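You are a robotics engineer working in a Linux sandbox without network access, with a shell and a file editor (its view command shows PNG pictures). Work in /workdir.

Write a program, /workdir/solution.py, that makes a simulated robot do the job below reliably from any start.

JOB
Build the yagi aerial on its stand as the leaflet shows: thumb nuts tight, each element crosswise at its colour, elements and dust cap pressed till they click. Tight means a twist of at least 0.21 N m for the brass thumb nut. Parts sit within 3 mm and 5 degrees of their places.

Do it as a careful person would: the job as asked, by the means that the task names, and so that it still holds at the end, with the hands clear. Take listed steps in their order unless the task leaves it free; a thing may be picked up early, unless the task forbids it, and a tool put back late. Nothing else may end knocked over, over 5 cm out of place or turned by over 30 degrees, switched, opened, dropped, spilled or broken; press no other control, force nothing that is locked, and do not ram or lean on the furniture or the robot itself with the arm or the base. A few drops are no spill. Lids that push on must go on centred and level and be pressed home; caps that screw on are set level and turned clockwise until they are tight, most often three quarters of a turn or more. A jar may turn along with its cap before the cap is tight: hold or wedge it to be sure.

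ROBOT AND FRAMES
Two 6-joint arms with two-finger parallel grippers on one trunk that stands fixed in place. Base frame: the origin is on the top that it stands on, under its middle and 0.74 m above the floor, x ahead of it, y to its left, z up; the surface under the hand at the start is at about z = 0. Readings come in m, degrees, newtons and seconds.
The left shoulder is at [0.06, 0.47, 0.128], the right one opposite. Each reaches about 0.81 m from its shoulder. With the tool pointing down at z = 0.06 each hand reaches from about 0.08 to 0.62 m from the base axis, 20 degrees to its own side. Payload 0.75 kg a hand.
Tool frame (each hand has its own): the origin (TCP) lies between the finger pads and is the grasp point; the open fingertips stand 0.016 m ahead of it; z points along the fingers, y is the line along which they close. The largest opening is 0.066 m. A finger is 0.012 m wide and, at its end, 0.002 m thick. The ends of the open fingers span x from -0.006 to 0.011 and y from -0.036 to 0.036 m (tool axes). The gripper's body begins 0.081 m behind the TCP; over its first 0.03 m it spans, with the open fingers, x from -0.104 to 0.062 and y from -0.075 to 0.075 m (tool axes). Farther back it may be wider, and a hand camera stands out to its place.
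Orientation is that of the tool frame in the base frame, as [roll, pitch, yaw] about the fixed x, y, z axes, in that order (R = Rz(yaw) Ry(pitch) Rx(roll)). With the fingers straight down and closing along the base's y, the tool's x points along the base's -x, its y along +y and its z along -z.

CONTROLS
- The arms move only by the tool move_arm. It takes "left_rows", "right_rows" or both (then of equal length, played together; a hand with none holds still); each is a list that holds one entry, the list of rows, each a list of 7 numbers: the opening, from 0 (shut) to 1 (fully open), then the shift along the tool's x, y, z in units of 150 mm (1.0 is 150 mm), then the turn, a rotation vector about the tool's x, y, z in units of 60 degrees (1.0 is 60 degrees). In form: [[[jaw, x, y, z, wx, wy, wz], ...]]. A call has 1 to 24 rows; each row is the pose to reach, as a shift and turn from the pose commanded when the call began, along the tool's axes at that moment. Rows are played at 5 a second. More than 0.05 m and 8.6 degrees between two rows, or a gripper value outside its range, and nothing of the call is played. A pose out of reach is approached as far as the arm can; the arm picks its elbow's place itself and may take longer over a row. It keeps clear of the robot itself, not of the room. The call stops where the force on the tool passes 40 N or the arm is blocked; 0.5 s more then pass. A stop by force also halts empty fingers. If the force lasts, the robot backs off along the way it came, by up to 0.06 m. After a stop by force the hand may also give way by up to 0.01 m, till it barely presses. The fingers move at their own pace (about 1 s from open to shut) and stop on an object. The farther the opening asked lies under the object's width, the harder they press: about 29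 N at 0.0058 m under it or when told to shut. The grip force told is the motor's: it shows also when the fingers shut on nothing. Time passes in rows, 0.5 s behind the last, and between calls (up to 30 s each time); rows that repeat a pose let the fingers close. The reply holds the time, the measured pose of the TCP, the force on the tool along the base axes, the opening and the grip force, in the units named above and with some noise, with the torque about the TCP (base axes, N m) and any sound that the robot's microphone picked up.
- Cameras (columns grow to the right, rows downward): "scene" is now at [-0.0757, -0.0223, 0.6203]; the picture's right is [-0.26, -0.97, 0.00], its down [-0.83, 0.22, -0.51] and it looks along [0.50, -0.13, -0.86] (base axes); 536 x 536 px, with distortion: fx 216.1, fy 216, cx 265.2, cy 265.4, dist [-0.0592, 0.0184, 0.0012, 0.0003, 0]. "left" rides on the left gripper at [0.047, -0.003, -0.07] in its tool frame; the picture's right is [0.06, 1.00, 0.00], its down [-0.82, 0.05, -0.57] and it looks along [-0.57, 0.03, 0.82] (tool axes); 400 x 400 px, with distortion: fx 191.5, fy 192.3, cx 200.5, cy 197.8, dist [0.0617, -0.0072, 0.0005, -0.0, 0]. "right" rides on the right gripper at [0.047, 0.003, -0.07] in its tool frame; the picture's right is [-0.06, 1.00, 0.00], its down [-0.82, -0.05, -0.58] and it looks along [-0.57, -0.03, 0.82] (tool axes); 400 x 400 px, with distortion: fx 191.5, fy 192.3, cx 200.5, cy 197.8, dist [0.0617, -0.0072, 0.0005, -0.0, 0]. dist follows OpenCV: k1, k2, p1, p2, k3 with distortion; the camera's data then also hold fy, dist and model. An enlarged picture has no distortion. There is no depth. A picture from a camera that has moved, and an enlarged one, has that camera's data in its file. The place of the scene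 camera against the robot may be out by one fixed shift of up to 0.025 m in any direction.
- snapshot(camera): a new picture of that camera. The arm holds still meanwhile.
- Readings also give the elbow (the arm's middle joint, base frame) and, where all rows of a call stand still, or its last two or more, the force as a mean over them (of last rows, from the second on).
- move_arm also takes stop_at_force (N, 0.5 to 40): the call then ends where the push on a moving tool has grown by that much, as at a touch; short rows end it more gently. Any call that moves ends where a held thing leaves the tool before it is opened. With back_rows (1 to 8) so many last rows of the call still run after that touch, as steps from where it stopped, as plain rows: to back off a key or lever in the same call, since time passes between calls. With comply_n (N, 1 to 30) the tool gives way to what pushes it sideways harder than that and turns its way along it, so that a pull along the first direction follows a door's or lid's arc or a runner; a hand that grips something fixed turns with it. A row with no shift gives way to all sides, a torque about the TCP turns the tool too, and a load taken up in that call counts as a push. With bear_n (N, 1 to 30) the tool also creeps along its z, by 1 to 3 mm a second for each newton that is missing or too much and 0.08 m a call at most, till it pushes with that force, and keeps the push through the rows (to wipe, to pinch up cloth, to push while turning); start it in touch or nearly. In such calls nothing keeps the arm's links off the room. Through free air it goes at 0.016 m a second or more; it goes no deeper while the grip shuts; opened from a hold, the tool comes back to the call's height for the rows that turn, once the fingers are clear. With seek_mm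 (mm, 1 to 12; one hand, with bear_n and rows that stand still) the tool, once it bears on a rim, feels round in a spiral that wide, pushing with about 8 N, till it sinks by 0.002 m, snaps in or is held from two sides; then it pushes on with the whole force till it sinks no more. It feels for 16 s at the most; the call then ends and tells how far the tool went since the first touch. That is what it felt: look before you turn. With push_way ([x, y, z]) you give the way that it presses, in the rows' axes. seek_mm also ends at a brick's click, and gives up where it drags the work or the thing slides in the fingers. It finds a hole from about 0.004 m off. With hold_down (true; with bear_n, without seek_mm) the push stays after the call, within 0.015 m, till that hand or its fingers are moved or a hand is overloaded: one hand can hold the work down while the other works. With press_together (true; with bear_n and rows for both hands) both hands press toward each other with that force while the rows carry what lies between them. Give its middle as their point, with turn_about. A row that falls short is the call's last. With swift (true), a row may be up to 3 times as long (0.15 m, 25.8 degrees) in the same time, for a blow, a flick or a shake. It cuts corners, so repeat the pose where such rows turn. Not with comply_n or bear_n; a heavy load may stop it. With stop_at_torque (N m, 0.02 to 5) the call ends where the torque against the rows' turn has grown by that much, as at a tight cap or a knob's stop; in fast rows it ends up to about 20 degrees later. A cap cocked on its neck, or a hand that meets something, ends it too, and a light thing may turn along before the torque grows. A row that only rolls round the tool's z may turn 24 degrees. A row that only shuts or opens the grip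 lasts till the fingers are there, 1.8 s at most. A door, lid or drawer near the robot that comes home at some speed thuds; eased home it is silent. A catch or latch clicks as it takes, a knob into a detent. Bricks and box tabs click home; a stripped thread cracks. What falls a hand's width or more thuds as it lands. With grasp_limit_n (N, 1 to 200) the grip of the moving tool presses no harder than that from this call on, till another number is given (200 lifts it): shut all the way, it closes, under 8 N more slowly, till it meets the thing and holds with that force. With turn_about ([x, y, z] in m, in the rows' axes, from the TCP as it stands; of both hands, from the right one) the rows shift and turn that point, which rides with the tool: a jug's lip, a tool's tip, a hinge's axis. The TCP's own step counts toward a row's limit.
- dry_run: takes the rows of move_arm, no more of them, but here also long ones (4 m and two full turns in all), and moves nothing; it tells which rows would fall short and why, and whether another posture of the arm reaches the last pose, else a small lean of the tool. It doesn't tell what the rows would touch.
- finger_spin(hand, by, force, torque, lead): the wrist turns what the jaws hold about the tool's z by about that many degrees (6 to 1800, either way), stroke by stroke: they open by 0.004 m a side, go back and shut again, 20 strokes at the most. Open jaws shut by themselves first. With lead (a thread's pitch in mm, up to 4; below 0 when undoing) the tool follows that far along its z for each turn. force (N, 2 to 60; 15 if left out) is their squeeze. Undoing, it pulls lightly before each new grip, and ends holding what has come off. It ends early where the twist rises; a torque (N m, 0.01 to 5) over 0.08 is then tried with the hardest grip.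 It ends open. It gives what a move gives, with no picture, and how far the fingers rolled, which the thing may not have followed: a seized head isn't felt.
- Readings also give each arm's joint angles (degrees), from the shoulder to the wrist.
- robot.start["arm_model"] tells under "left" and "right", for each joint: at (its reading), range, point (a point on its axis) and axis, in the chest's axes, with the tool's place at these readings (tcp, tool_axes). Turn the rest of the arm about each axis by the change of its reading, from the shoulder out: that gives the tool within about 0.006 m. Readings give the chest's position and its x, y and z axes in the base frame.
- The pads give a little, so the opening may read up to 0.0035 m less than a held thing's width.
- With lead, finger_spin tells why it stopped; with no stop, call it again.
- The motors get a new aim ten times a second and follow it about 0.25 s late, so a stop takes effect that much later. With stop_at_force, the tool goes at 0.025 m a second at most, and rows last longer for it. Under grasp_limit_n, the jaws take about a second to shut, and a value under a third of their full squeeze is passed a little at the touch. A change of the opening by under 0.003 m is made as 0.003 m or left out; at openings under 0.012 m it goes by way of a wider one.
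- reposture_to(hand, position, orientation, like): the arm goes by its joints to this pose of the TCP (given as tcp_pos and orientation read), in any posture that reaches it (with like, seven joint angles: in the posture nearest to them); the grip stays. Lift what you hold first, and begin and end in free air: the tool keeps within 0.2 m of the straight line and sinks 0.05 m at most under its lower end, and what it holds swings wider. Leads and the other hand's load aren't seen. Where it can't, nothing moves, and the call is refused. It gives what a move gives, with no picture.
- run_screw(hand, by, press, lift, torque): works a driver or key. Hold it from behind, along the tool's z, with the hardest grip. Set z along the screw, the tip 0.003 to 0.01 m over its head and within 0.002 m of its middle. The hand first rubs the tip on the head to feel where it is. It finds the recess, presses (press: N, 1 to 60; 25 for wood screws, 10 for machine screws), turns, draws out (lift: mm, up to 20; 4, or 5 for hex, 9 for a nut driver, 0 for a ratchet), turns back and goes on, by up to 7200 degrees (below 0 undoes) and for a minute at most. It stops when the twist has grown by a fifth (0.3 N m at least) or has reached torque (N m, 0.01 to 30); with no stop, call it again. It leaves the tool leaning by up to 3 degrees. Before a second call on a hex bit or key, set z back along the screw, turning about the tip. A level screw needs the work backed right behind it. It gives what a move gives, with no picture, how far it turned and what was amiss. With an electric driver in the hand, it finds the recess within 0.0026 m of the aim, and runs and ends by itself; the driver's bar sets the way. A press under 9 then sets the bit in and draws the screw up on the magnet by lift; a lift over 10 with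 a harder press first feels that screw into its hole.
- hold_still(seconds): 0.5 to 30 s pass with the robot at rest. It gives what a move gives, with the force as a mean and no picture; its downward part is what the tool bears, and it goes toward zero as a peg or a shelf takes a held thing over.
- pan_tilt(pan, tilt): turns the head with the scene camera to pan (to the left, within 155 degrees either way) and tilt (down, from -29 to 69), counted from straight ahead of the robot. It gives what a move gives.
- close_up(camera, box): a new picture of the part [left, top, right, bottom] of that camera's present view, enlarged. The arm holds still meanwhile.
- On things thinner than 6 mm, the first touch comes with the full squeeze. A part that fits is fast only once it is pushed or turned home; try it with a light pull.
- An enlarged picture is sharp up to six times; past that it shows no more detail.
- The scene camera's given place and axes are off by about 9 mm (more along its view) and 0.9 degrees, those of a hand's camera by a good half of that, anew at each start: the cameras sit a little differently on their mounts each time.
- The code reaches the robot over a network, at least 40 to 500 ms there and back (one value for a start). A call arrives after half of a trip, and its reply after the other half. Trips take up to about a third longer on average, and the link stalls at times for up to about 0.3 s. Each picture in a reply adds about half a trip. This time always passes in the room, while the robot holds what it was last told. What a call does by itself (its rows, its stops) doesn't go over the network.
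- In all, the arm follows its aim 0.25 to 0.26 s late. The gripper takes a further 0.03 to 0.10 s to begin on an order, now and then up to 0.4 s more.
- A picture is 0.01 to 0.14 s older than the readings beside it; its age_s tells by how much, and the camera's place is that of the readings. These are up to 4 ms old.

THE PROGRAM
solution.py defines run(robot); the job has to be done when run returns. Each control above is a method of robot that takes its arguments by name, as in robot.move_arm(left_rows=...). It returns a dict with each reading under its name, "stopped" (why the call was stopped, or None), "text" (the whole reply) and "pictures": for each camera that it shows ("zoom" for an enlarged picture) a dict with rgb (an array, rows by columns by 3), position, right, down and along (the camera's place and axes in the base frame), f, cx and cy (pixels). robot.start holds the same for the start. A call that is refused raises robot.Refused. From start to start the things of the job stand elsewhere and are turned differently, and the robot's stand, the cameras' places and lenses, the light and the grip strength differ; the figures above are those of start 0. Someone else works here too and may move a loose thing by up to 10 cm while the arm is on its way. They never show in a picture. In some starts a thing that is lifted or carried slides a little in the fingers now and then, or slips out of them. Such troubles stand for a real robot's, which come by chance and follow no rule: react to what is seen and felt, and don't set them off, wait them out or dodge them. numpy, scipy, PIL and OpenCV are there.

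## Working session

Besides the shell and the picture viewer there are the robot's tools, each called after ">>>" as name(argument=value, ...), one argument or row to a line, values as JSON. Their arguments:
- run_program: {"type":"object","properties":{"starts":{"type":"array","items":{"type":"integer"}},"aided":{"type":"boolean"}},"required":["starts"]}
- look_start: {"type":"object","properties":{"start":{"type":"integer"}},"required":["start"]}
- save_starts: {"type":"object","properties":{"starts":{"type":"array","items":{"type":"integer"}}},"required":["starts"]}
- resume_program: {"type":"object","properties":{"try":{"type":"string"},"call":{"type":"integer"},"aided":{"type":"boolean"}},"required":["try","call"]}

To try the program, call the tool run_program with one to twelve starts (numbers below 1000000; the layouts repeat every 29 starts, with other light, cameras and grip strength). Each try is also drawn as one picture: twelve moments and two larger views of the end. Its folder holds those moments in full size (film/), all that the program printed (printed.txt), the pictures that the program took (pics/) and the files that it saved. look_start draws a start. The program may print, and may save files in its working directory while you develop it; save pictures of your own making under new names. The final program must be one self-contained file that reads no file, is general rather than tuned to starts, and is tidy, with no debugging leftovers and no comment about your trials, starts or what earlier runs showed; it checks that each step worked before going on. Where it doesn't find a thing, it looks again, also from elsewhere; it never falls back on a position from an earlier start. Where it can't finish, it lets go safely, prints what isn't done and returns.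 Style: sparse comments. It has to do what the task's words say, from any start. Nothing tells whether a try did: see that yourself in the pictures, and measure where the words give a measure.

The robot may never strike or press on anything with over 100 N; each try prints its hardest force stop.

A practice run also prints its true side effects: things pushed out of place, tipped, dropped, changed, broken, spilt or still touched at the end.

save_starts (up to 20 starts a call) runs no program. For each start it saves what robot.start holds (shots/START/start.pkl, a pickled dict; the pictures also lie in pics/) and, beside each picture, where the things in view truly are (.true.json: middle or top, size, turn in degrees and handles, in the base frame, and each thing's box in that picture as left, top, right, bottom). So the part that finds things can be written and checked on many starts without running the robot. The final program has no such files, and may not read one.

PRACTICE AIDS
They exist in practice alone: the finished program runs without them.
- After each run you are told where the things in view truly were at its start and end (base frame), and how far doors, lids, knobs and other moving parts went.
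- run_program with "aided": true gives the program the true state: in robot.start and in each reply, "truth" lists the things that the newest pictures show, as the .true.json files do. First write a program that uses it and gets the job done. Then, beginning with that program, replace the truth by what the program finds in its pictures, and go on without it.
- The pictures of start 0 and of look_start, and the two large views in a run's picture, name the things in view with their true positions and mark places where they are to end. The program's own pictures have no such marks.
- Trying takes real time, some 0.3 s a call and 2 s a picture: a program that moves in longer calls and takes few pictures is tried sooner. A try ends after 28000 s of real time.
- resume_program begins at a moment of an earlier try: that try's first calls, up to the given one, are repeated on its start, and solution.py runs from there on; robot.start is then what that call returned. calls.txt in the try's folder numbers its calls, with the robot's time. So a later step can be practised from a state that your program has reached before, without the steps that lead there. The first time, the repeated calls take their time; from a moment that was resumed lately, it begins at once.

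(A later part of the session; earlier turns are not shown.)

```bash
cd /workdir; cat src/d_arm.py src/e_see.py
```

```text
WIDEST = 0.066


class Trouble(Exception):
    """A step did not work out."""


class Arm:
    """One arm: its readings, its errors as far as they are known, and moves that allow for joint friction."""

    def __init__(self, robot, hand):
        self.robot, self.hand = robot, hand
        self.chain = Chain(robot.start['arm_model'][hand], np.array(robot.start['chest position']))
        self.lens = robot.start['pictures'][hand]
        self.nominal_eye = inv(tool_pose(robot.start, hand)) @ camera_pose(self.lens)
        self.errors = np.zeros(18)
        self.lead = np.array([[-0.15, -1.9, -0.7, 0, 0, 0], [0.15, -0.1, 0, 0, 0, 0]]) * RAD
        self.way = np.zeros(6, int)
        self.jaw, self.load, self.hold = 1.0, None, None
        self.note(robot.start)
        self.aim, self.order = self.q.copy(), self.chain.fk(self.q)

    def angles(self, T):
        q = self.chain.ik(T)
        return self.chain.refined(self.q, T) if q is None or abs(q - self.q).max() > 0.02 else q

    def note(self, reply):
        self.reply = reply
        self.q = np.array(reply[self.hand + '_joint angles'])[Chain.USED] * RAD
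        self.q = self.angles(tool_pose(reply, self.hand))
        self.width = reply[self.hand + '_gripper_width']
        return reply

    def bent(self, q, errors=None):
        e = self.errors if errors is None else errors
        return e[:6] + e[6:12] * self.chain.weight(q)

    def pose(self, q=None, errors=None):
        q = self.q if q is None else q
        return self.chain.fk(q + self.bent(q, errors))

    def mount(self, errors=None):
        return nudged(self.nominal_eye, (self.errors if errors is None else errors)[12:])

    def slope(self, q):
        """How the camera's pose changes with each of the errors."""
        T, pts, axes = self.chain.links(q + self.bent(q))
        J = np.hstack([np.cross(axes, apply(T, self.mount()[:3, 3]) - pts), axes]).T
        return np.hstack([J, J * self.chain.weight(q), np.kron(np.eye(2), T[:3, :3])])

    def solve(self, T, margin=4 * RAD):
        """The readings at which the tool is truly at T, or None."""
        q = self.chain.ik(T)
        if q is None:
            return None
        q = q - self.bent(q - self.bent(q))
        return q if self.chain.allows(q, margin) else None

    def sync(self):
        T = self.chain.fk(self.q)
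        self.note(self.robot.reposture_to(hand=self.hand, position=list(T[:3, 3]), like=self.reply[self.hand + '_joint angles'],
                                          orientation=list(Rotation.from_matrix(T[:3, :3]).as_euler('xyz', degrees=True))))
        self.aim, self.order = self.angles(T), T

    def send(self, aims, **options):
        """Plays joint aims as rows; returns why it stopped, if it did."""
        poses, last = [], self.aim
        for aim in aims:
            poses += self.chain.steps(last, aim)
            last = aim
        for k in range(0, len(poses), 24):
            back = inv(self.order)
            rows = [[self.jaw, *(D[:3, 3] / 0.15), *(rotvec(D[:3, :3]) / RAD / 60)] for D in (back @ T for T in poses[k:k + 24])]
            self.note(self.robot.move_arm(**{self.hand + '_rows': [np.array(rows).tolist()]}, **options))
            if self.reply['stopped']:
                self.forget()
                return self.reply['stopped']
            self.order = poses[k:k + 24][-1]
        self.aim = np.array(last)
        return None

    def forget(self):
        self.aim, self.order = self.q.copy(), tool_pose(self.reply, self.hand)

    def follow(self, path, learn=True, **options):
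        """Goes along a path of readings; each joint is led by what it lagged when it last went that way."""
        before, aims, joints = self.q, [], np.arange(6)
        aim, at, way = self.aim, self.q, self.way
        for q in path:
            moving = (abs(q - at) > 0.04 * RAD) | (joints > 2)
            way = np.where(moving, (q > at) & (joints < 3), way)
            aim, at = np.where(moving, q + self.lead[way, joints], aim), np.where(moving, q, at)
            aims.append(aim)
        stop = self.send(aims + [aim], **options)
        self.way = way
        if learn and not stop:
            miss = path[-1] - self.q
            sure = (abs(self.q - before) > 0.05 * RAD) | (miss * (2 * way - 1) > 0) | (joints > 2)
            change = np.clip(aim - self.q - self.lead[way, joints], -0.6 * RAD, 0.6 * RAD)
            self.lead[way, joints] += sure * change * [0.4, 0.6, 0.5, 0.3, 0.3, 0.3]
        return stop

    def grip(self, width, **options):
        self.jaw = float(np.clip(width / WIDEST, 0, 1))
        self.send([self.aim], **options)
        return self.width

    def roll(self, angle, pace=23 * RAD, **options):
        """Turns the last joint alone, clockwise as seen along the fingers; returns why it stopped, if it did."""
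        for turns in np.array_split(np.full(math.ceil(abs(angle) / pace), 1.0), math.ceil(abs(angle) / pace / 24)):
            turns = np.cumsum(turns) * angle / math.ceil(abs(angle) / pace)
            rows = [[self.jaw, 0, 0, 0, 0, 0, turn / RAD / 60] for turn in turns.tolist()]
            self.note(self.robot.move_arm(**{self.hand + '_rows': [rows]}, **options))
            if self.reply['stopped']:
                self.forget()
                return self.reply['stopped']
            self.order = self.order @ frame(R=rz(turns[-1]))
            self.aim[5] += turns[-1] * self.chain.side
        return None

    def line(self, T, step=0.01):
        """Readings along the straight way to T, or None."""
        start = self.pose()
        x = between(start, T)
        count = max(1, math.ceil(np.linalg.norm(x[:3]) / step), math.ceil(np.linalg.norm(x[3:]) / (step * 8)))
        path = [self.solve(nudged(start, x * k / count), RAD) for k in range(1, count + 1)]
        if any(q is None for q in path) or abs(np.diff([self.q] + path, axis=0)).max() > 1:
            return None
        return path

    def move(self, T, step=0.01, **options):
        path = self.line(T, step)
        if path is None:
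            raise Trouble('a pose is out of reach')
        return self.follow(path, **options)

    def settle(self, T, within=0.0007, point=(0, 0, 0), tries=5):
        """Corrects the tool's pose until this point of it is near where T has it; height counts half."""
        for left in range(tries, -1, -1):
            miss = np.linalg.norm((apply(self.pose(), point) - apply(T, point)) * [1, 1, 0.5])
            if miss < within or not left:
                return miss
            self.move(T, 0.02)

    def look(self, place, span, held=False):
        """An enlarged view of span (m) round a place; with held, in the tool's frame."""
        lens = self.lens
        p = apply(inv(self.mount() if held else self.pose() @ self.mount()), place)
        depth, side = max(p[2], 0.03), len(lens['rgb'])
        size = int(np.clip(span * lens['f'] / depth, side / 6, side))
        corner = np.clip([lens['cx'], lens['cy']] + lens['f'] * p[:2] / depth - size / 2, 0, side - size).astype(int).tolist()
        pic = self.robot.close_up(camera=self.hand, box=corner + [c + size for c in corner])['pictures']['zoom']
        self.q = self.angles(camera_pose(pic) @ inv(self.nominal_eye))
        return View(pic, self.mount() if held else self.pose() @ self.mount())

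    def fingers(self, held=False):
        return [s if held else s.moved(self.pose()) for s in finger_solids(self.width)]


SHAPES = dict(black=element_shape(66), white=dipole_shape(), red=element_shape(54), yellow=element_shape(51),
              blue=element_shape(48), nut=nut_shape(), cap=cap_shape(), boom=boom_shape(), stand=stand_shape())
MOUNTED = joined((SHAPES['stand'], np.eye(4)), (SHAPES['boom'], frame([0, 0, SEAT])))
COLOUR = dict(nut='yellow', cap='orange')
STOCK = dict(black=1, white=1, red=3, yellow=4, blue=4, nut=2, cap=1)
BENCH = (0.0, 0.66, 0.75)


def lying(p, yaw):
    """An element on its flat side, the head toward yaw, the middle of its body at p."""
    return frame(p, rz(yaw) @ ry(math.pi / 2)) @ frame(mm(0, 0, -10))


class Plan:
    """Masks of several views, laid on one level and seen from above."""

    def __init__(self, views, names, level, centre, size, step, hidden=()):
        self.centre, self.step, self.half, self.level = np.array(centre), step, round(size / step / 2), level
        n = (np.arange(2 * self.half + 1) - self.half) * step
        P = np.dstack([*np.meshgrid(centre[0] + n, centre[1] + n), np.full((len(n),) * 2, level)])
        self.layers = np.zeros(P.shape[:2] + (len(names),), np.float32)
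        free = (P[..., 0] > BENCH[0]) & (P[..., 0] < BENCH[1] + 0.1) & (abs(P[..., 1]) < BENCH[2])
        for view in views:
            uv = view.project(P)
            fresh = free & view.inside(uv)
            masks = np.dstack([view.paint[name] for name in names]) * ~view.shadow(hidden, 2)[..., None]
            self.layers[fresh] = view.sample(uv, masks).reshape(self.layers.shape)[fresh]
            free &= ~fresh

    def sweep(self, score, angles, count=1, apart=0.03):
        """The flat poses at which score(band) peaks; band gives a layer's mean over a rectangle (mm) of that pose."""
        found, size = [], self.layers.shape[:2]
        for angle in angles:
            turned = cv2.warpAffine(self.layers, cv2.getRotationMatrix2D((self.half, self.half), angle, 1), size).reshape(self.layers.shape)

            def band(layer, x0, x1, y0, y1):
                box = [max(1, round(v * MM / self.step)) | 1 for v in (x1 - x0, y1 - y0)]
                shift = [-round(v * MM / self.step / 2) for v in (y0 + y1, x0 + x1)]
                return np.roll(cv2.blur(np.ascontiguousarray(turned[..., layer]), box), shift, (0, 1))
            scores = score(band)
            for _ in range(count):
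                _, value, _, at = cv2.minMaxLoc(scores)
                cv2.circle(scores, at, round(apart / self.step), -9, -1)
                R = rz(angle * RAD)
                found.append((value, frame([*(self.centre + R[:2, :2] @ (np.array(at) - self.half) * self.step), self.level], R)))
        kept = []
        for value, T in sorted(found, key=lambda f: -f[0]):
            if all(np.linalg.norm(T[:2, 3] - U[:2, 3]) > apart for _, U in kept):
                kept.append((value, T))
        return kept[:count]

    def patches(self, layer, least):
        """The outlines of the layer's patches of at least this area."""
        mask = cv2.morphologyEx((self.layers[..., layer] > 0.5).astype(np.uint8), cv2.MORPH_OPEN, np.ones((3, 3)))
        outlines = cv2.findContours(mask, cv2.RETR_EXTERNAL, cv2.CHAIN_APPROX_NONE)[0]
        return [((c[:, 0] - self.half) * self.step + self.centre).astype(np.float32)
                for c in outlines if cv2.contourArea(c) * self.step ** 2 > least]


def fit_long(views, shape, guesses, prior, reach=14):
    """Fits a long part that may reach over several views."""
    middle = np.mean(shape.solids[0].corners, 0)
    view = min(views, key=lambda v: np.linalg.norm(v.project(apply(guesses[0], middle)) - v.w / 2))
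    fit = best_fit(view, shape, guesses, reach, prior, reaches=(8, 5, 3))
    return fit_shape(views, shape, fit.T, prior, reaches=(5, 3))


def find_stand(views, hidden):
    plan = Plan(views, ['dark'], 0.008, (0.3, 0), 1.5, 0.003, hidden)
    value, T = plan.sweep(lambda band: band(0, -255, 255, -33, 33) - 0.4 * (band(0, -255, 255, 45, 60) + band(0, -255, 255, -60, -45)),
                          np.arange(0, 180, 1.5))[0]
    if value < 0.4:
        return None
    eye = views[0].eye
    guesses = [frame(eye + (T[:3, 3] - eye) * (1 + rise / eye[2]), T[:3, :3] @ rz(turn)) @ frame(mm(-228, 0, -8))
               for turn in (0, math.pi) for rise in np.arange(-0.045, 0.046, 0.009)]
    fit = fit_long(views, SHAPES['stand'], guesses, doubt(0.03, (0.8, 0.8, 3)), 20)
    return fit.T if fit.score > 0.35 else None


def marks_match(views, T):
    """How well the coloured marks of a boom at T, and the bare metal beside them, show in the views."""
    spots = np.array([[x, y, 0] for x in np.r_[SOCKETS, 0.49] for y in (-0.0085, 0.0085)])
    hits = []
    for view in views:
        uv = view.project(apply(T, spots))
        for colour in ('red', 'yellow', 'blue'):
            wanted = np.repeat([kind == colour for kind in ORDER + [None]], 2)
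            hits.append((view.sample(uv, view.paint[colour]) * np.where(wanted, 1, -1))[view.inside(uv)].sum())
    return sum(hits)


def find_boom(views, hidden):
    plan = Plan(views, ['red', 'yellow', 'blue'], 0.02, (0.3, 0), 1.5, 0.003, hidden)

    def score(band):
        runs = [band(0, -80, 0, -12, 12), band(1, 10, 120, -12, 12), band(2, 130, 240, -12, 12)]
        return sum(runs) + 2 * np.minimum.reduce(runs)
    value, T = plan.sweep(score, np.arange(0, 360, 2))[0]
    if value < 0.5:
        return None
    fits = [fit_long(views, SHAPES['boom'], [T @ frame(mm(x, 0, 0), rz(a * RAD)) @ frame(mm(-230, 0, 0)) for a in (-1.5, 0, 1.5)],
                     doubt((0.02, 0.02, 0.004), (1, 1, 3)), 10) for x in (-20, 0, 20)]
    return max(fits, key=lambda fit: fit.score + 0.02 * marks_match(views, fit.T)).T


def find_furniture(views, hidden):
    """The leaflet, the cartons and the wooden blocks, as (shape, pose)."""
    found = []
    plan = Plan(views, ['white'], 0.0, (0.3, 0), 1.5, 0.003, hidden)
    for outline in plan.patches(0, 0.012):
        hull = cv2.approxPolyDP(cv2.convexHull(outline), 0.008, True)[:, 0].astype(float)
        sides = [pair for pair in zip(hull, np.roll(hull, 1, 0)) if np.linalg.norm(pair[0] - pair[1]) > 0.2]
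        a, b = sorted(min(sides or [hull[:2]], key=lambda pair: pair[0][0] + pair[1][0]), key=lambda p: p[1])
        shape, half = Shape(0), max(np.linalg.norm(b - a), 0.42) / 2 + 0.004
        shape.solids = [Solid([[x, y, z] for x, z in ((-0.004, 0), (0.2, 0), (0.08, 0.27), (0.11, 0.27)) for y in (-half, half)])]
        found.append((shape, frame([*(a + b) / 2, 0], rz(heading(b - a) - math.pi / 2))))
    plan = Plan(views, ['wood'], 0.015, (0.3, 0), 1.36, 0.002, hidden)
    for outline in plan.patches(0, 0.004):
        centre, size, angle = cv2.minAreaRect(outline)
        T = frame([*centre, 0], rz((angle + (90 if size[0] < size[1] else 0)) * RAD))
        if outline[:, 0].max() > BENCH[1] + 0.08:
            shape = Shape(0)
            shape.solids = [block([outline[:, 0].min() + 0.005, outline[:, 1].min(), 0], [0.9, outline[:, 1].max(), 0.11])]
            found.append((shape, np.eye(4)))
        else:
            shapes = [box_shape(length, 0.06, 0.02) for length in (0.192, 0.224)]
            fit, shape = max(((fit_long(views, s, [T], doubt((0.01, 0.01, 0.003), (1, 1, 3))), s) for s in shapes), key=lambda f: f[0].score)
            found.append((shape, frame([*fit.T[:2, 3], 0], rz(heading(fit.T[:, 0])))))
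    return found


def blobs(view, hidden):
    """Patches of the parts' colours that are about a part's size, as (colour, place)."""
    found, free = [], ~view.shadow(hidden, 2)
    for colour, least in (('white', 200), ('red', 70), ('yellow', 110), ('blue', 70), ('orange', 70)):
        mask = (view.paint[colour] * free).astype(np.uint8)
        thin = view.pixels(0.009 if colour == 'white' else 0.004, view.on_level((view.w / 2, view.h / 2), 0))
        mask = cv2.morphologyEx(mask, cv2.MORPH_OPEN, np.ones((int(np.clip(thin, 2, 25)),) * 2))
        count, labels, stats, centres = cv2.connectedComponentsWithStats(mask)
        for k in range(1, count):
            p = view.on_level(centres[k], 0.01)
            unit_area = view.pixels(MM, p) ** 2 / max(unit(p - view.eye) @ view.pose[:3, 2], 0.3)
            area = stats[k, 4] / unit_area
            if view.ray(centres[k])[2] < -0.2 and BENCH[0] < p[0] < BENCH[1] and abs(p[1]) < BENCH[2] and least < area < 2600:
                spots = np.argwhere(labels == k)[:, ::-1].astype(np.float32)
                pieces = 2 if area > (1300 if colour == 'yellow' else 900) else 1
                split = cv2.kmeans(spots, pieces, None, (cv2.TERM_CRITERIA_MAX_ITER, 10, 0), 2, cv2.KMEANS_PP_CENTERS)[2]
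                found += [(colour, view.on_level(uv, 0.01)) for uv in split]
    return found


def dark_spots(views, centre, size, hidden):
    """Places that look like a dark body between two bright rods."""
    plan = Plan(views, ['black', 'wire'], 0.008, centre, size, 0.0015, hidden)

    def score(band):
        body = band(0, -6, 6, -6, 6)
        rods = [np.minimum(band(1, -2, 2, a, a + 18) * 2.5, 1) for a in (13, -31)]
        return body * (1.2 + 0.5 * (rods[0] + rods[1]) + 0.5 * np.minimum(*rods)) - band(0, -27, 27, -27, 27)
    return [T[:3, 3] for value, T in plan.sweep(score, np.arange(0, 180, 10), 4) if value > 0.8]


def painted(view, kind, T, covers=()):
    """The share of a part's body that shows its colour."""
    P = apply(T, SHAPES[kind].solids[0].corners)
    P = np.vstack([P.mean(0) + (P - P.mean(0)) * k for k in (0.5, 0.75)])
    for solid in covers:
        P = P[~solid.hides(view.eye, P, 0.001)]
    uv = view.project(P)
    uv = uv[view.inside(uv)]
    return float(view.sample(uv, view.paint[COLOUR.get(kind, kind)]).mean()) if len(uv) else 0.0


def rods_show(view, T, covers):
    """How much of the black element's rod stands out brightly, on its better side."""
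    shares = []
    for side in (-1, 1):
        P = apply(T, [mm(0, side * y, 4.8) for y in np.arange(13, 31, 1.5)])
        uv = view.project(P)
        normal = unit(uv[-1] - uv[0])[::-1] * [1, -1] * max(view.pixels(0.003, P[0]), 2.5)
        middle = np.max([view.sample(uv + k * normal).min(1) for k in (-0.3, 0, 0.3)], 0)
        beside = np.maximum(*(view.sample(uv + k * normal).min(1) for k in (-1.2, 1.2)))
        hidden = np.any([solid.hides(view.eye, P) for solid in covers] + [~view.inside(uv)], 0)
        shares.append(np.mean((middle > beside * 1.15 + 6) & ~hidden))
    return max(shares)


def recognise(view, colour, place, covers, floor, slack=0.005):
    """The kind and the pose of the part that shows as a patch at place; floor(p) is the height of the ground there."""
    results = []
    uv, reach = view.project(place), view.pixels(slack, place)
    scale = view.pixels(MM, place)
    reaches = tuple(int(np.clip(k * scale, low, 14)) for k, low in ((3.5, 4), (2, 3), (1.2, 3)))
    for kind in [kind for kind in STOCK if COLOUR.get(kind, kind) == colour]:
        shape, paint = SHAPES[kind], view.paint[colour]
        if kind in COLOUR:
            p = view.on_level(uv, floor(place) + 0.009) - 0.009 * EZ
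            fit = best_fit(view, shape, [frame(p)], reach, doubt((0.01, 0.01, 0.003), 2), covers, 1, reaches, paint)
        else:
            p = view.on_level(uv, floor(place) + (0.008 if kind == 'white' else 0.006))
            prior = doubt((0.01, 0.01, 0.004), (9, 9, 20))
            guesses = [lying(p, a) @ frame(mm(0, 0, 2)) for a in np.arange(24) * 15 * RAD]
            fit = best_fit(view, shape, guesses, reach, prior, covers, 4, reaches, paint)
            if fit.score < 0.62 and scale > 1.5:
                middle = frame(mm(0, 0, 10))
                guesses = [fit.T @ middle @ frame(R=rx(turn) @ rot(np.array([0, a, b]) * RAD)) @ inv(middle)
                           for turn in (0, math.pi) for a in (-22, 0, 22) for b in (-22, 0, 22)]
                fit = max(fit, best_fit(view, shape, guesses, reach, prior, covers, 4, reaches, paint), key=lambda f: f.score)
        fit.score *= 0.5 + 0.5 * min(1, painted(view, kind, fit.T, covers) / 0.7)
        if kind == 'black':
            fit.score *= min(1, 0.4 + rods_show(view, fit.T, covers))
        fit.shown = fit.count / max(1, len(shape.seen(apply(inv(fit.T), view.eye))[0]))
        results.append((kind, fit))
    return max(results, key=lambda r: r[1].score)
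```

```bash
cd /workdir; cat src/f_cell.py
```

```text
class Thing:
    def __init__(self, kind, T, shape=None, sure=False):
        self.kind, self.shape, self.sure, self.built = kind, shape or SHAPES[kind], sure, False
        self.put(T)

    def put(self, T):
        if self.kind in ORDER and T[2, 0] > 0.3:
            T = T @ frame(R=rz(math.pi))
        self.T, self.solids, self.points = T, [s.moved(T) for s in self.shape.solids], apply(T, self.shape.points)
        self.lo, self.hi = self.points.min(0), self.points.max(0)
        self.middle = self.solids[0].corners.mean(0)


def fixture(kind, *solids):
    shape = Shape(0)
    shape.solids = list(solids)
    return Thing(kind, np.eye(4), shape)


def wires(solid, step):
    """Points on the lines between a solid's corners that lie on its surface."""
    P = [a + (b - a) * t for a, b in itertools.combinations(solid.corners, 2)
         for t in np.linspace(0, 1, 2 + int(np.linalg.norm(b - a) / step))]
    P = np.array(P)[solid.distance(np.array(P)) > -1e-4]
    return P[np.unique(np.floor(P / step), axis=0, return_index=True)[1]]


@functools.lru_cache(None)
def gripper(width):
    """The hand at this opening (mm), in the tool's frame."""
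    s = Shape(0)
    lump = Solid([mm(x, y, z) for x, z in ((-30, -76), (-72, -72), (-110, -92), (-90, -145), (-30, -145)) for y in (-32, 32)])
    s.solids = finger_solids(width * MM) + [
        block(mm(-33, -39 - width / 2, -81), mm(29, 39 + width / 2, -54)), block(mm(-39, -79, -119), mm(39, 79, -77)),
        block(mm(30, -23, -108), mm(66, 23, -67)), block(mm(-43, -39, -230), mm(43, 39, -115)), lump]
    tips = mm(*[[x, side * (width / 2 + y), 16] for x in (-1.8, 3.2, 8.2) for y in (0, 2.3) for side in (-1, 1)])
    s.points = np.vstack([tips] + [wires(solid, 0.008 if k < 2 else 0.02) for k, solid in enumerate(s.solids)])
    return s


def gap(shape, T, things, most=0.03):
    """The clearance between a shape at T and the things, up to most."""
    P = apply(T, shape.points)
    lo, hi, back = P.min(0), P.max(0), inv(T)
    for thing in things:
        if (thing.lo - hi).max() > most or (lo - thing.hi).max() > most:
            continue
        near = P[((P > thing.lo - most) & (P < thing.hi + most)).all(1)]
        if len(near):
            most = min(most, *(solid.distance(near).min() for solid in thing.solids))
        near = apply(back, thing.points[((thing.points > lo - most) & (thing.points < hi + most)).all(1)])
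        if len(near):
            most = min(most, *(solid.distance(near).min() for solid in shape.solids))
    return most


def lowest(shape, T):
    return (shape.points @ T[2, :3]).min() + T[2, 3]


class Cell:
    """The robot, what is known of its bench, and safe ways across it."""

    def __init__(self, robot):
        self.robot = robot
        self.arms = [Arm(robot, hand) for hand in ('left', 'right')]
        self.body = [fixture('trunk', prism((0, 0), 0.06, 0, 0.04)), fixture('pole', prism((0, 0), 0.035, 0, 0.7))]
        self.body += [fixture('base', prism(arm.chain.base, 0.112, 0, 0.021, 8), prism(arm.chain.base, 0.08, 0, 0.17)) for arm in self.arms]
        self.furniture, self.parts, self.stand, self.boom = [], [], None, None
        self.scene_error = np.eye(4)

    def things(self, *without):
        every = self.body + self.furniture + [self.stand, self.boom] + self.parts
        return [t for t in every if t is not None and t not in without and all(t is not arm.load for arm in self.arms)]

    def room(self, arm, q, things, width=None, most=0.03):
        """The clearance of hand, forearm and load at these readings."""
        T, pts, _ = arm.chain.links(q + arm.bent(q))
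        hand = gripper(round((arm.width if width is None else width) / MM / 2) * 2)
        least = gap(hand, T, things, min(most, lowest(hand, T)))
        forearm = np.linspace(pts[2], pts[3], 6)
        least = min([least] + [s.distance(forearm).min() - 0.04 for t in things if t.hi[2] > 0.2 for s in t.solids])
        if arm.load is not None:
            least = gap(arm.load.shape, T @ arm.hold, things, min(least, lowest(arm.load.shape, T @ arm.hold)))
        return least

    def route(self, arm, goal, start=None, margin=0.025):
        """Readings to pass on the way to goal, or None."""
        start, things = arm.q if start is None else start, self.things()
        ends = [(arm.pose(q), self.room(arm, q, things)) for q in (start, goal)]

        def free(a, b):
            count = max(2, int(abs((b - a) * [3, 3, 2, 1, 1, 1]).max() / (0.04 if arm.load is self.boom else 0.07)))
            for t in sorted(np.arange(1, count + 1) / count, key=lambda t: abs(t - 0.5)):
                q = a + (b - a) * t
                T = arm.pose(q)
                need = min([margin] + [room - 0.002 + 0.25 * np.linalg.norm(T[:3, 3] - U[:3, 3]) for U, room in ends])
                if self.room(arm, q, things) < need:
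                    return False
            return True

        def raised(T, height):
            qs = (arm.solve(frame([*(T[:2, 3] + (arm.chain.base[:2] - T[:2, 3]) * k), max(height, T[2, 3])], T[:3, :3]), RAD) for k in (0, 0.15))
            return next((q for q in qs if q is not None), None)

        def ways():
            yield []
            for height in (0.11, 0.17, 0.24):
                up, over = (raised(T, height) for T, _ in ends)
                yield from ([up], [over], [up, over])
            up, over = (raised(T, 0.15) for T, _ in ends)
            for x, y, z in itertools.product((0.29, 0.25, 0.32), (0.15, 0.3, 0.0), (0.17, 0.23)):
                middle = arm.solve(frame([x, y * np.sign(arm.chain.base[1]), z], pointing(0)), 0)
                if middle is not None:
                    turn = [np.r_[middle[:5], q[5]] for q in (start, goal)]
                    yield from ([up, *turn, over], [up, turn[0], over], [up, turn[1], over])
        for way in ways():
            path = [start] + [q for q in way if q is not None] + [goal]
            if all(free(a, b) for a, b in zip(path, path[1:])):
                return path[1:]
        return None

    def travel(self, arm, goal):
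        for other in self.arms:
            if other is not arm:
                self.park(other)
        self.drive(arm, goal)

    def drive(self, arm, goal):
        path = self.route(arm, goal) or self.route(arm, goal, margin=0.01)
        if path is None:
            raise Trouble('no free way for the %s arm' % arm.hand)
        stop = arm.follow(path)
        if stop:
            raise Trouble(stop)

    def park(self, arm):
        goal = np.array([-72, -17, 94, 0, 103, 0]) * RAD
        if abs(arm.q - goal).max() > 0.1:
            self.drive(arm, goal)

    def viewpoints(self, arm, place, distances=(0.19,), leans=(0, -25, 20), step=30):
        """Readings at which the camera has place just above its fingers."""
        things = self.things()
        for distance, lean, yaw in itertools.product(distances, leans, range(0, 360, step)):
            T = frame(R=pointing(yaw * RAD, lean * RAD))
            T[:3, 3] = place - apply(T @ arm.mount(), unit(np.array([0, -0.36, 1])) * distance)
            q = arm.solve(T)
            if q is not None and q[4] > 0.3 and self.room(arm, q, things) > 0.028:
                yield q

    def effort(self, a, b):
        return float(abs((a - b) * [1.5, 1.5, 1, 1, 1, 1]).max())

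    def solids(self, *kinds):
        return [s for t in self.things() if t.kind in kinds for s in t.solids]

    def floor(self, p):
        plate = self.stand.solids[0]
        return 0.008 if plate.distance(np.array([p[0], p[1], 0.004])) < 0 else 0.0

    def scene_views(self, pans=(0, 28, -28)):
        spots = {0: [(0.3, 0.2), (0.3, -0.2), (0.55, 0), (0.15, 0)], 28: [(0.2, 0.55), (0.48, 0.5)], -28: [(0.2, -0.55), (0.48, -0.5)]}
        views = []
        for arm in self.arms:
            self.park(arm)
        for pan in pans:
            self.robot.pan_tilt(pan=pan, tilt=56)
            whole = self.robot.snapshot(camera='scene')['pictures']['scene']
            view = View(whole, self.scene_error @ camera_pose(whole))
            for spot in spots[pan]:
                size = int(view.f * 0.8)
                corner = np.clip(view.project([*spot, 0]) - size / 2, 0, view.w - size).astype(int).tolist()
                pic = self.robot.close_up(camera='scene', box=corner + [c + size for c in corner])['pictures']['zoom']
                views.append(View(pic, self.scene_error @ camera_pose(pic)))
        return views

    def find_fixtures(self):
        for _ in range(3):
            views = self.scene_views()
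            T = find_stand(views[:4], self.solids('trunk', 'base'))
            if T is not None:
                break
        else:
            raise Trouble('the stand is not to be seen')
        self.stand = Thing('stand', frame([*T[:2, 3], 0], rz(heading(T[:, 0]))))
        self.scene_error = self.stand.T @ inv(T)
        for view in views:
            view.pose = self.scene_error @ view.pose
        self.survey(views)

    def survey(self, views=None):
        """Finds everything that the head's camera shows."""
        views = views or self.scene_views()
        if self.boom is None or not self.boom.built:
            T = find_boom(views, self.solids('trunk', 'base', 'stand'))
            if T is not None:
                self.boom = Thing('boom', frame([*T[:2, 3], 0.02], rz(heading(T[:, 0]))))
        if not self.furniture:
            self.furniture = [Thing('furniture', T, shape) for shape, T in find_furniture(views, self.solids('trunk', 'base', 'boom'))]
        self.sight(views, (0.3, 0), 1.5, False)

    def sight(self, views, centre, size, close, covers=()):
        """Brings the list of loose parts in line with what these views show."""
        things = [t for t in self.things() if t.kind != 'pole']
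        big = [s for t in things if t.kind not in STOCK or t.built for s in t.solids] + list(covers)
        hidden = [s for t in things if t.built or t.kind in ('trunk', 'base', 'boom') or t.hi[2] > 0.1 for s in t.solids] + list(covers)
        spots = [(colour, p, view) for view in views for colour, p in blobs(view, hidden)]
        if not any(t.kind == 'black' and (t.built or t.sure and np.linalg.norm(t.middle[:2] - centre) > size) for t in self.parts):
            spots += [('black', p, min(views, key=lambda v: abs(v.project(p) - v.w / 2).max())) for p in dark_spots(views, centre, size, hidden)]
        found = []
        for colour, p, view in sorted(spots, key=lambda s: abs(s[2].project(s[1]) - s[2].w / 2).max()):
            if any(colour == c and np.linalg.norm(p - t.middle) < (0.012 if close else 0.022) for c, t, _ in found):
                continue
            kind, fit = recognise(view, colour, p, big, self.floor)
            if fit.score > 0.52 and fit.shown > 0.4 or colour != 'black' and fit.score > 0.3:
                sure = close and fit.shown > 0.65 and fit.score > 0.6 and view.pixels(MM, p) > 1.2
                found.append((colour, Thing(kind, fit.T, sure=bool(sure)), fit.score))
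        blacks = sorted((f for f in found if f[0] == 'black'), key=lambda f: -f[2])
        found = [thing for colour, thing, _ in found if colour != 'black'] + [f[1] for f in blacks[:1]]

        def exposed(thing):
            P = thing.solids[0].corners
            return any(v.inside(v.project(P), 6).all() and not any(s.hides(v.eye, P, 0.003).any() for s in big) for v in views)
        for old in [t for t in self.things() if t.kind in STOCK and not t.built]:
            alike = [t for t in found if COLOUR.get(t.kind, t.kind) == COLOUR.get(old.kind, old.kind)]
            twin = min(alike, key=lambda t: np.linalg.norm(t.middle - old.middle), default=None)
            apart = 1.0 if twin is None else np.linalg.norm(twin.middle - old.middle)
            if apart < 0.024:
                found.remove(twin)
                if twin.sure or not (old.sure and apart < 0.016 or close):
                    old.kind, old.shape, old.sure = twin.kind, twin.shape, twin.sure
                    old.put(twin.T)
            elif exposed(old) and (close or old.kind != 'black' or twin):
                self.parts.remove(old)
        self.parts += found

    def measure_fingers(self, arm):
        """Where the camera sits against the fingertips: (pose in the tool's frame, information)."""
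        results = []
        for width in (0.04, WIDEST):
            arm.grip(width)
            view = arm.look(mm(0, 0, 8), 0.09, True)
            guesses = [frame(view.pose[:3, 2] * depth) for depth in np.arange(-0.015, 0.016, 0.005)]
            fit = best_fit(view, finger_shape(arm.width), guesses, 45, doubt(0.01, 0.6))
            if fit.score > 0.4:
                results.append((inv(fit.T) @ view.pose, about(fit.info, fit.T[:3, 3], view.eye)))
        return results

    def calibrate(self):
        """Learns each arm's errors and the stand's true place from views of the stand."""
        sigma = np.r_[np.array([1.2, 1.2, 1.2, 2.5, 2.5, 2.5]) * RAD, np.array([0.01, 0.06, 0.1, 0.5, 0.5, 0.5]) * RAD, [0.006] * 3, [0.6 * RAD] * 3]
        prior = np.diag(np.r_[sigma, sigma, 0.03, 0.03, 0.0004, 0.03 * RAD, 0.03 * RAD, 1.5 * RAD] ** -2.0)
        first, mounts, sights, fit_floor = self.stand.T, [], [], np.linalg.inv(doubt(0.0005, 0.12))

        def rows(k, q):
            arm, J = self.arms[k], np.zeros((6, 42))
            J[:, 18 * k:18 * k + 18], J[:, 36:] = arm.slope(q), -np.eye(6)
            J[:3, 39:] = -np.cross(np.eye(3), (arm.pose(q) @ arm.mount())[:3, 3] - self.stand.T[:3, 3]).T
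            return J

        def adjust():
            for _ in range(4):
                x = np.r_[self.arms[0].errors, self.arms[1].errors, between(first, self.stand.T)]
                terms = [(np.eye(6, 42, 18 * k + 12), between(self.arms[k].mount(), M), W) for k, M, W in mounts]
                terms += [(rows(k, q), between(self.arms[k].pose(q) @ self.arms[k].mount(), self.stand.T @ M), W) for k, q, M, W in sights]
                H, g = prior.copy(), -prior @ x
                for J, r, W in terms:
                    W = W / max(1, (r @ W @ r / 20) ** 0.5)
                    H, g = H + J.T @ W @ J, g + J.T @ W @ r
                step = np.linalg.solve(H, g)
                for k, arm in enumerate(self.arms):
                    arm.errors = arm.errors + step[18 * k:18 * k + 18]
                before = self.stand.T
                self.stand.put(nudged(before, step[36:]))
                self.scene_error = self.stand.T @ inv(before) @ self.scene_error
                for thing in self.furniture + self.parts + [self.boom] * bool(self.boom):
                    thing.put(self.stand.T @ inv(before) @ thing.T)
            return np.linalg.inv(H)

        def floored(info, floor):
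            return np.linalg.inv(np.linalg.inv(info + doubt(1, 60)) + floor)
        cov = adjust()
        for k, arm in enumerate(self.arms):
            marks = [apply(self.stand.T, mm(x, 0, 25)) for x in (45, 425)]
            options = [(q, x) for x, mark in zip((45, 425), marks) for q in self.viewpoints(arm, mark, (0.22,), (0, -30, 30), 30)
                       if arm.pose(q)[2, 3] > 0.115 and self.room(arm, q, self.things(), most=0.06) > 0.055]
            good = 0
            while options and good < 9:
                def gain(option):
                    J = rows(k, option[0])
                    return np.linalg.slogdet(np.eye(6) + np.linalg.solve(4 * fit_floor, J @ cov @ J.T))[1] - 1.2 * self.effort(arm.q, option[0])
                q, x = options.pop(int(np.argmax([gain(o) for o in options])))
                self.travel(arm, q)
                if not any(m[0] == k for m in mounts):
                    mounts += [(k, M, floored(info, fit_floor / 4)) for M, info in self.measure_fingers(arm)]
                    cov = adjust()
                mark = apply(self.stand.T, mm(x, 0, 25))
                view = arm.look(mark, 0.26)
                J = rows(k, arm.q)
                vague = np.linalg.inv(about(np.linalg.inv(J @ cov @ J.T + fit_floor), view.eye, mark))
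                spread = np.sqrt(np.diag(vague)[:3].max())
                offsets = [np.zeros(6)] + list(np.random.default_rng(good).multivariate_normal(np.zeros(6), vague, 40 if spread > 0.004 else 0))
                guesses = [nudged(frame(mark), d) @ inv(frame(mark)) @ self.stand.T for d in offsets]
                covers = arm.fingers() + self.solids('boom')
                fit = best_fit(view, SHAPES['stand'], guesses, view.pixels(0.008 + 3 * spread, mark),
                               about(np.linalg.inv(vague * 4), mark, self.stand.T[:3, 3]), covers, 5, (12, 8, 5, 3))
                if fit.score > 0.5:
                    good += 1
                    sights.append((k, arm.q, inv(fit.T) @ view.pose, floored(about(fit.info, fit.T[:3, 3], view.eye), fit_floor)))
                    cov = adjust()
                self.debug('cal', arm.hand, x, 'score', fit.score, 'spread', spread * 1e3, 'miss', (apply(fit.T, mm(x, 0, 25)) - mark) * 1e3)
            if good < 4 or not any(m[0] == k for m in mounts):
                raise Trouble('the %s camera does not make out the stand' % arm.hand)
        self.debug('errors', [np.r_[a.errors[:12] / RAD, a.errors[12:15] * 1e3, a.errors[15:] / RAD] for a in self.arms], self.stand.T[:3, 3] * 1e3)
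        self.debug('resid', np.array([between(self.arms[k].pose(q) @ self.arms[k].mount(), self.stand.T @ M) for k, q, M, W in sights]).std(0) * [1e3, 1e3, 1e3, 57, 57, 57])
```

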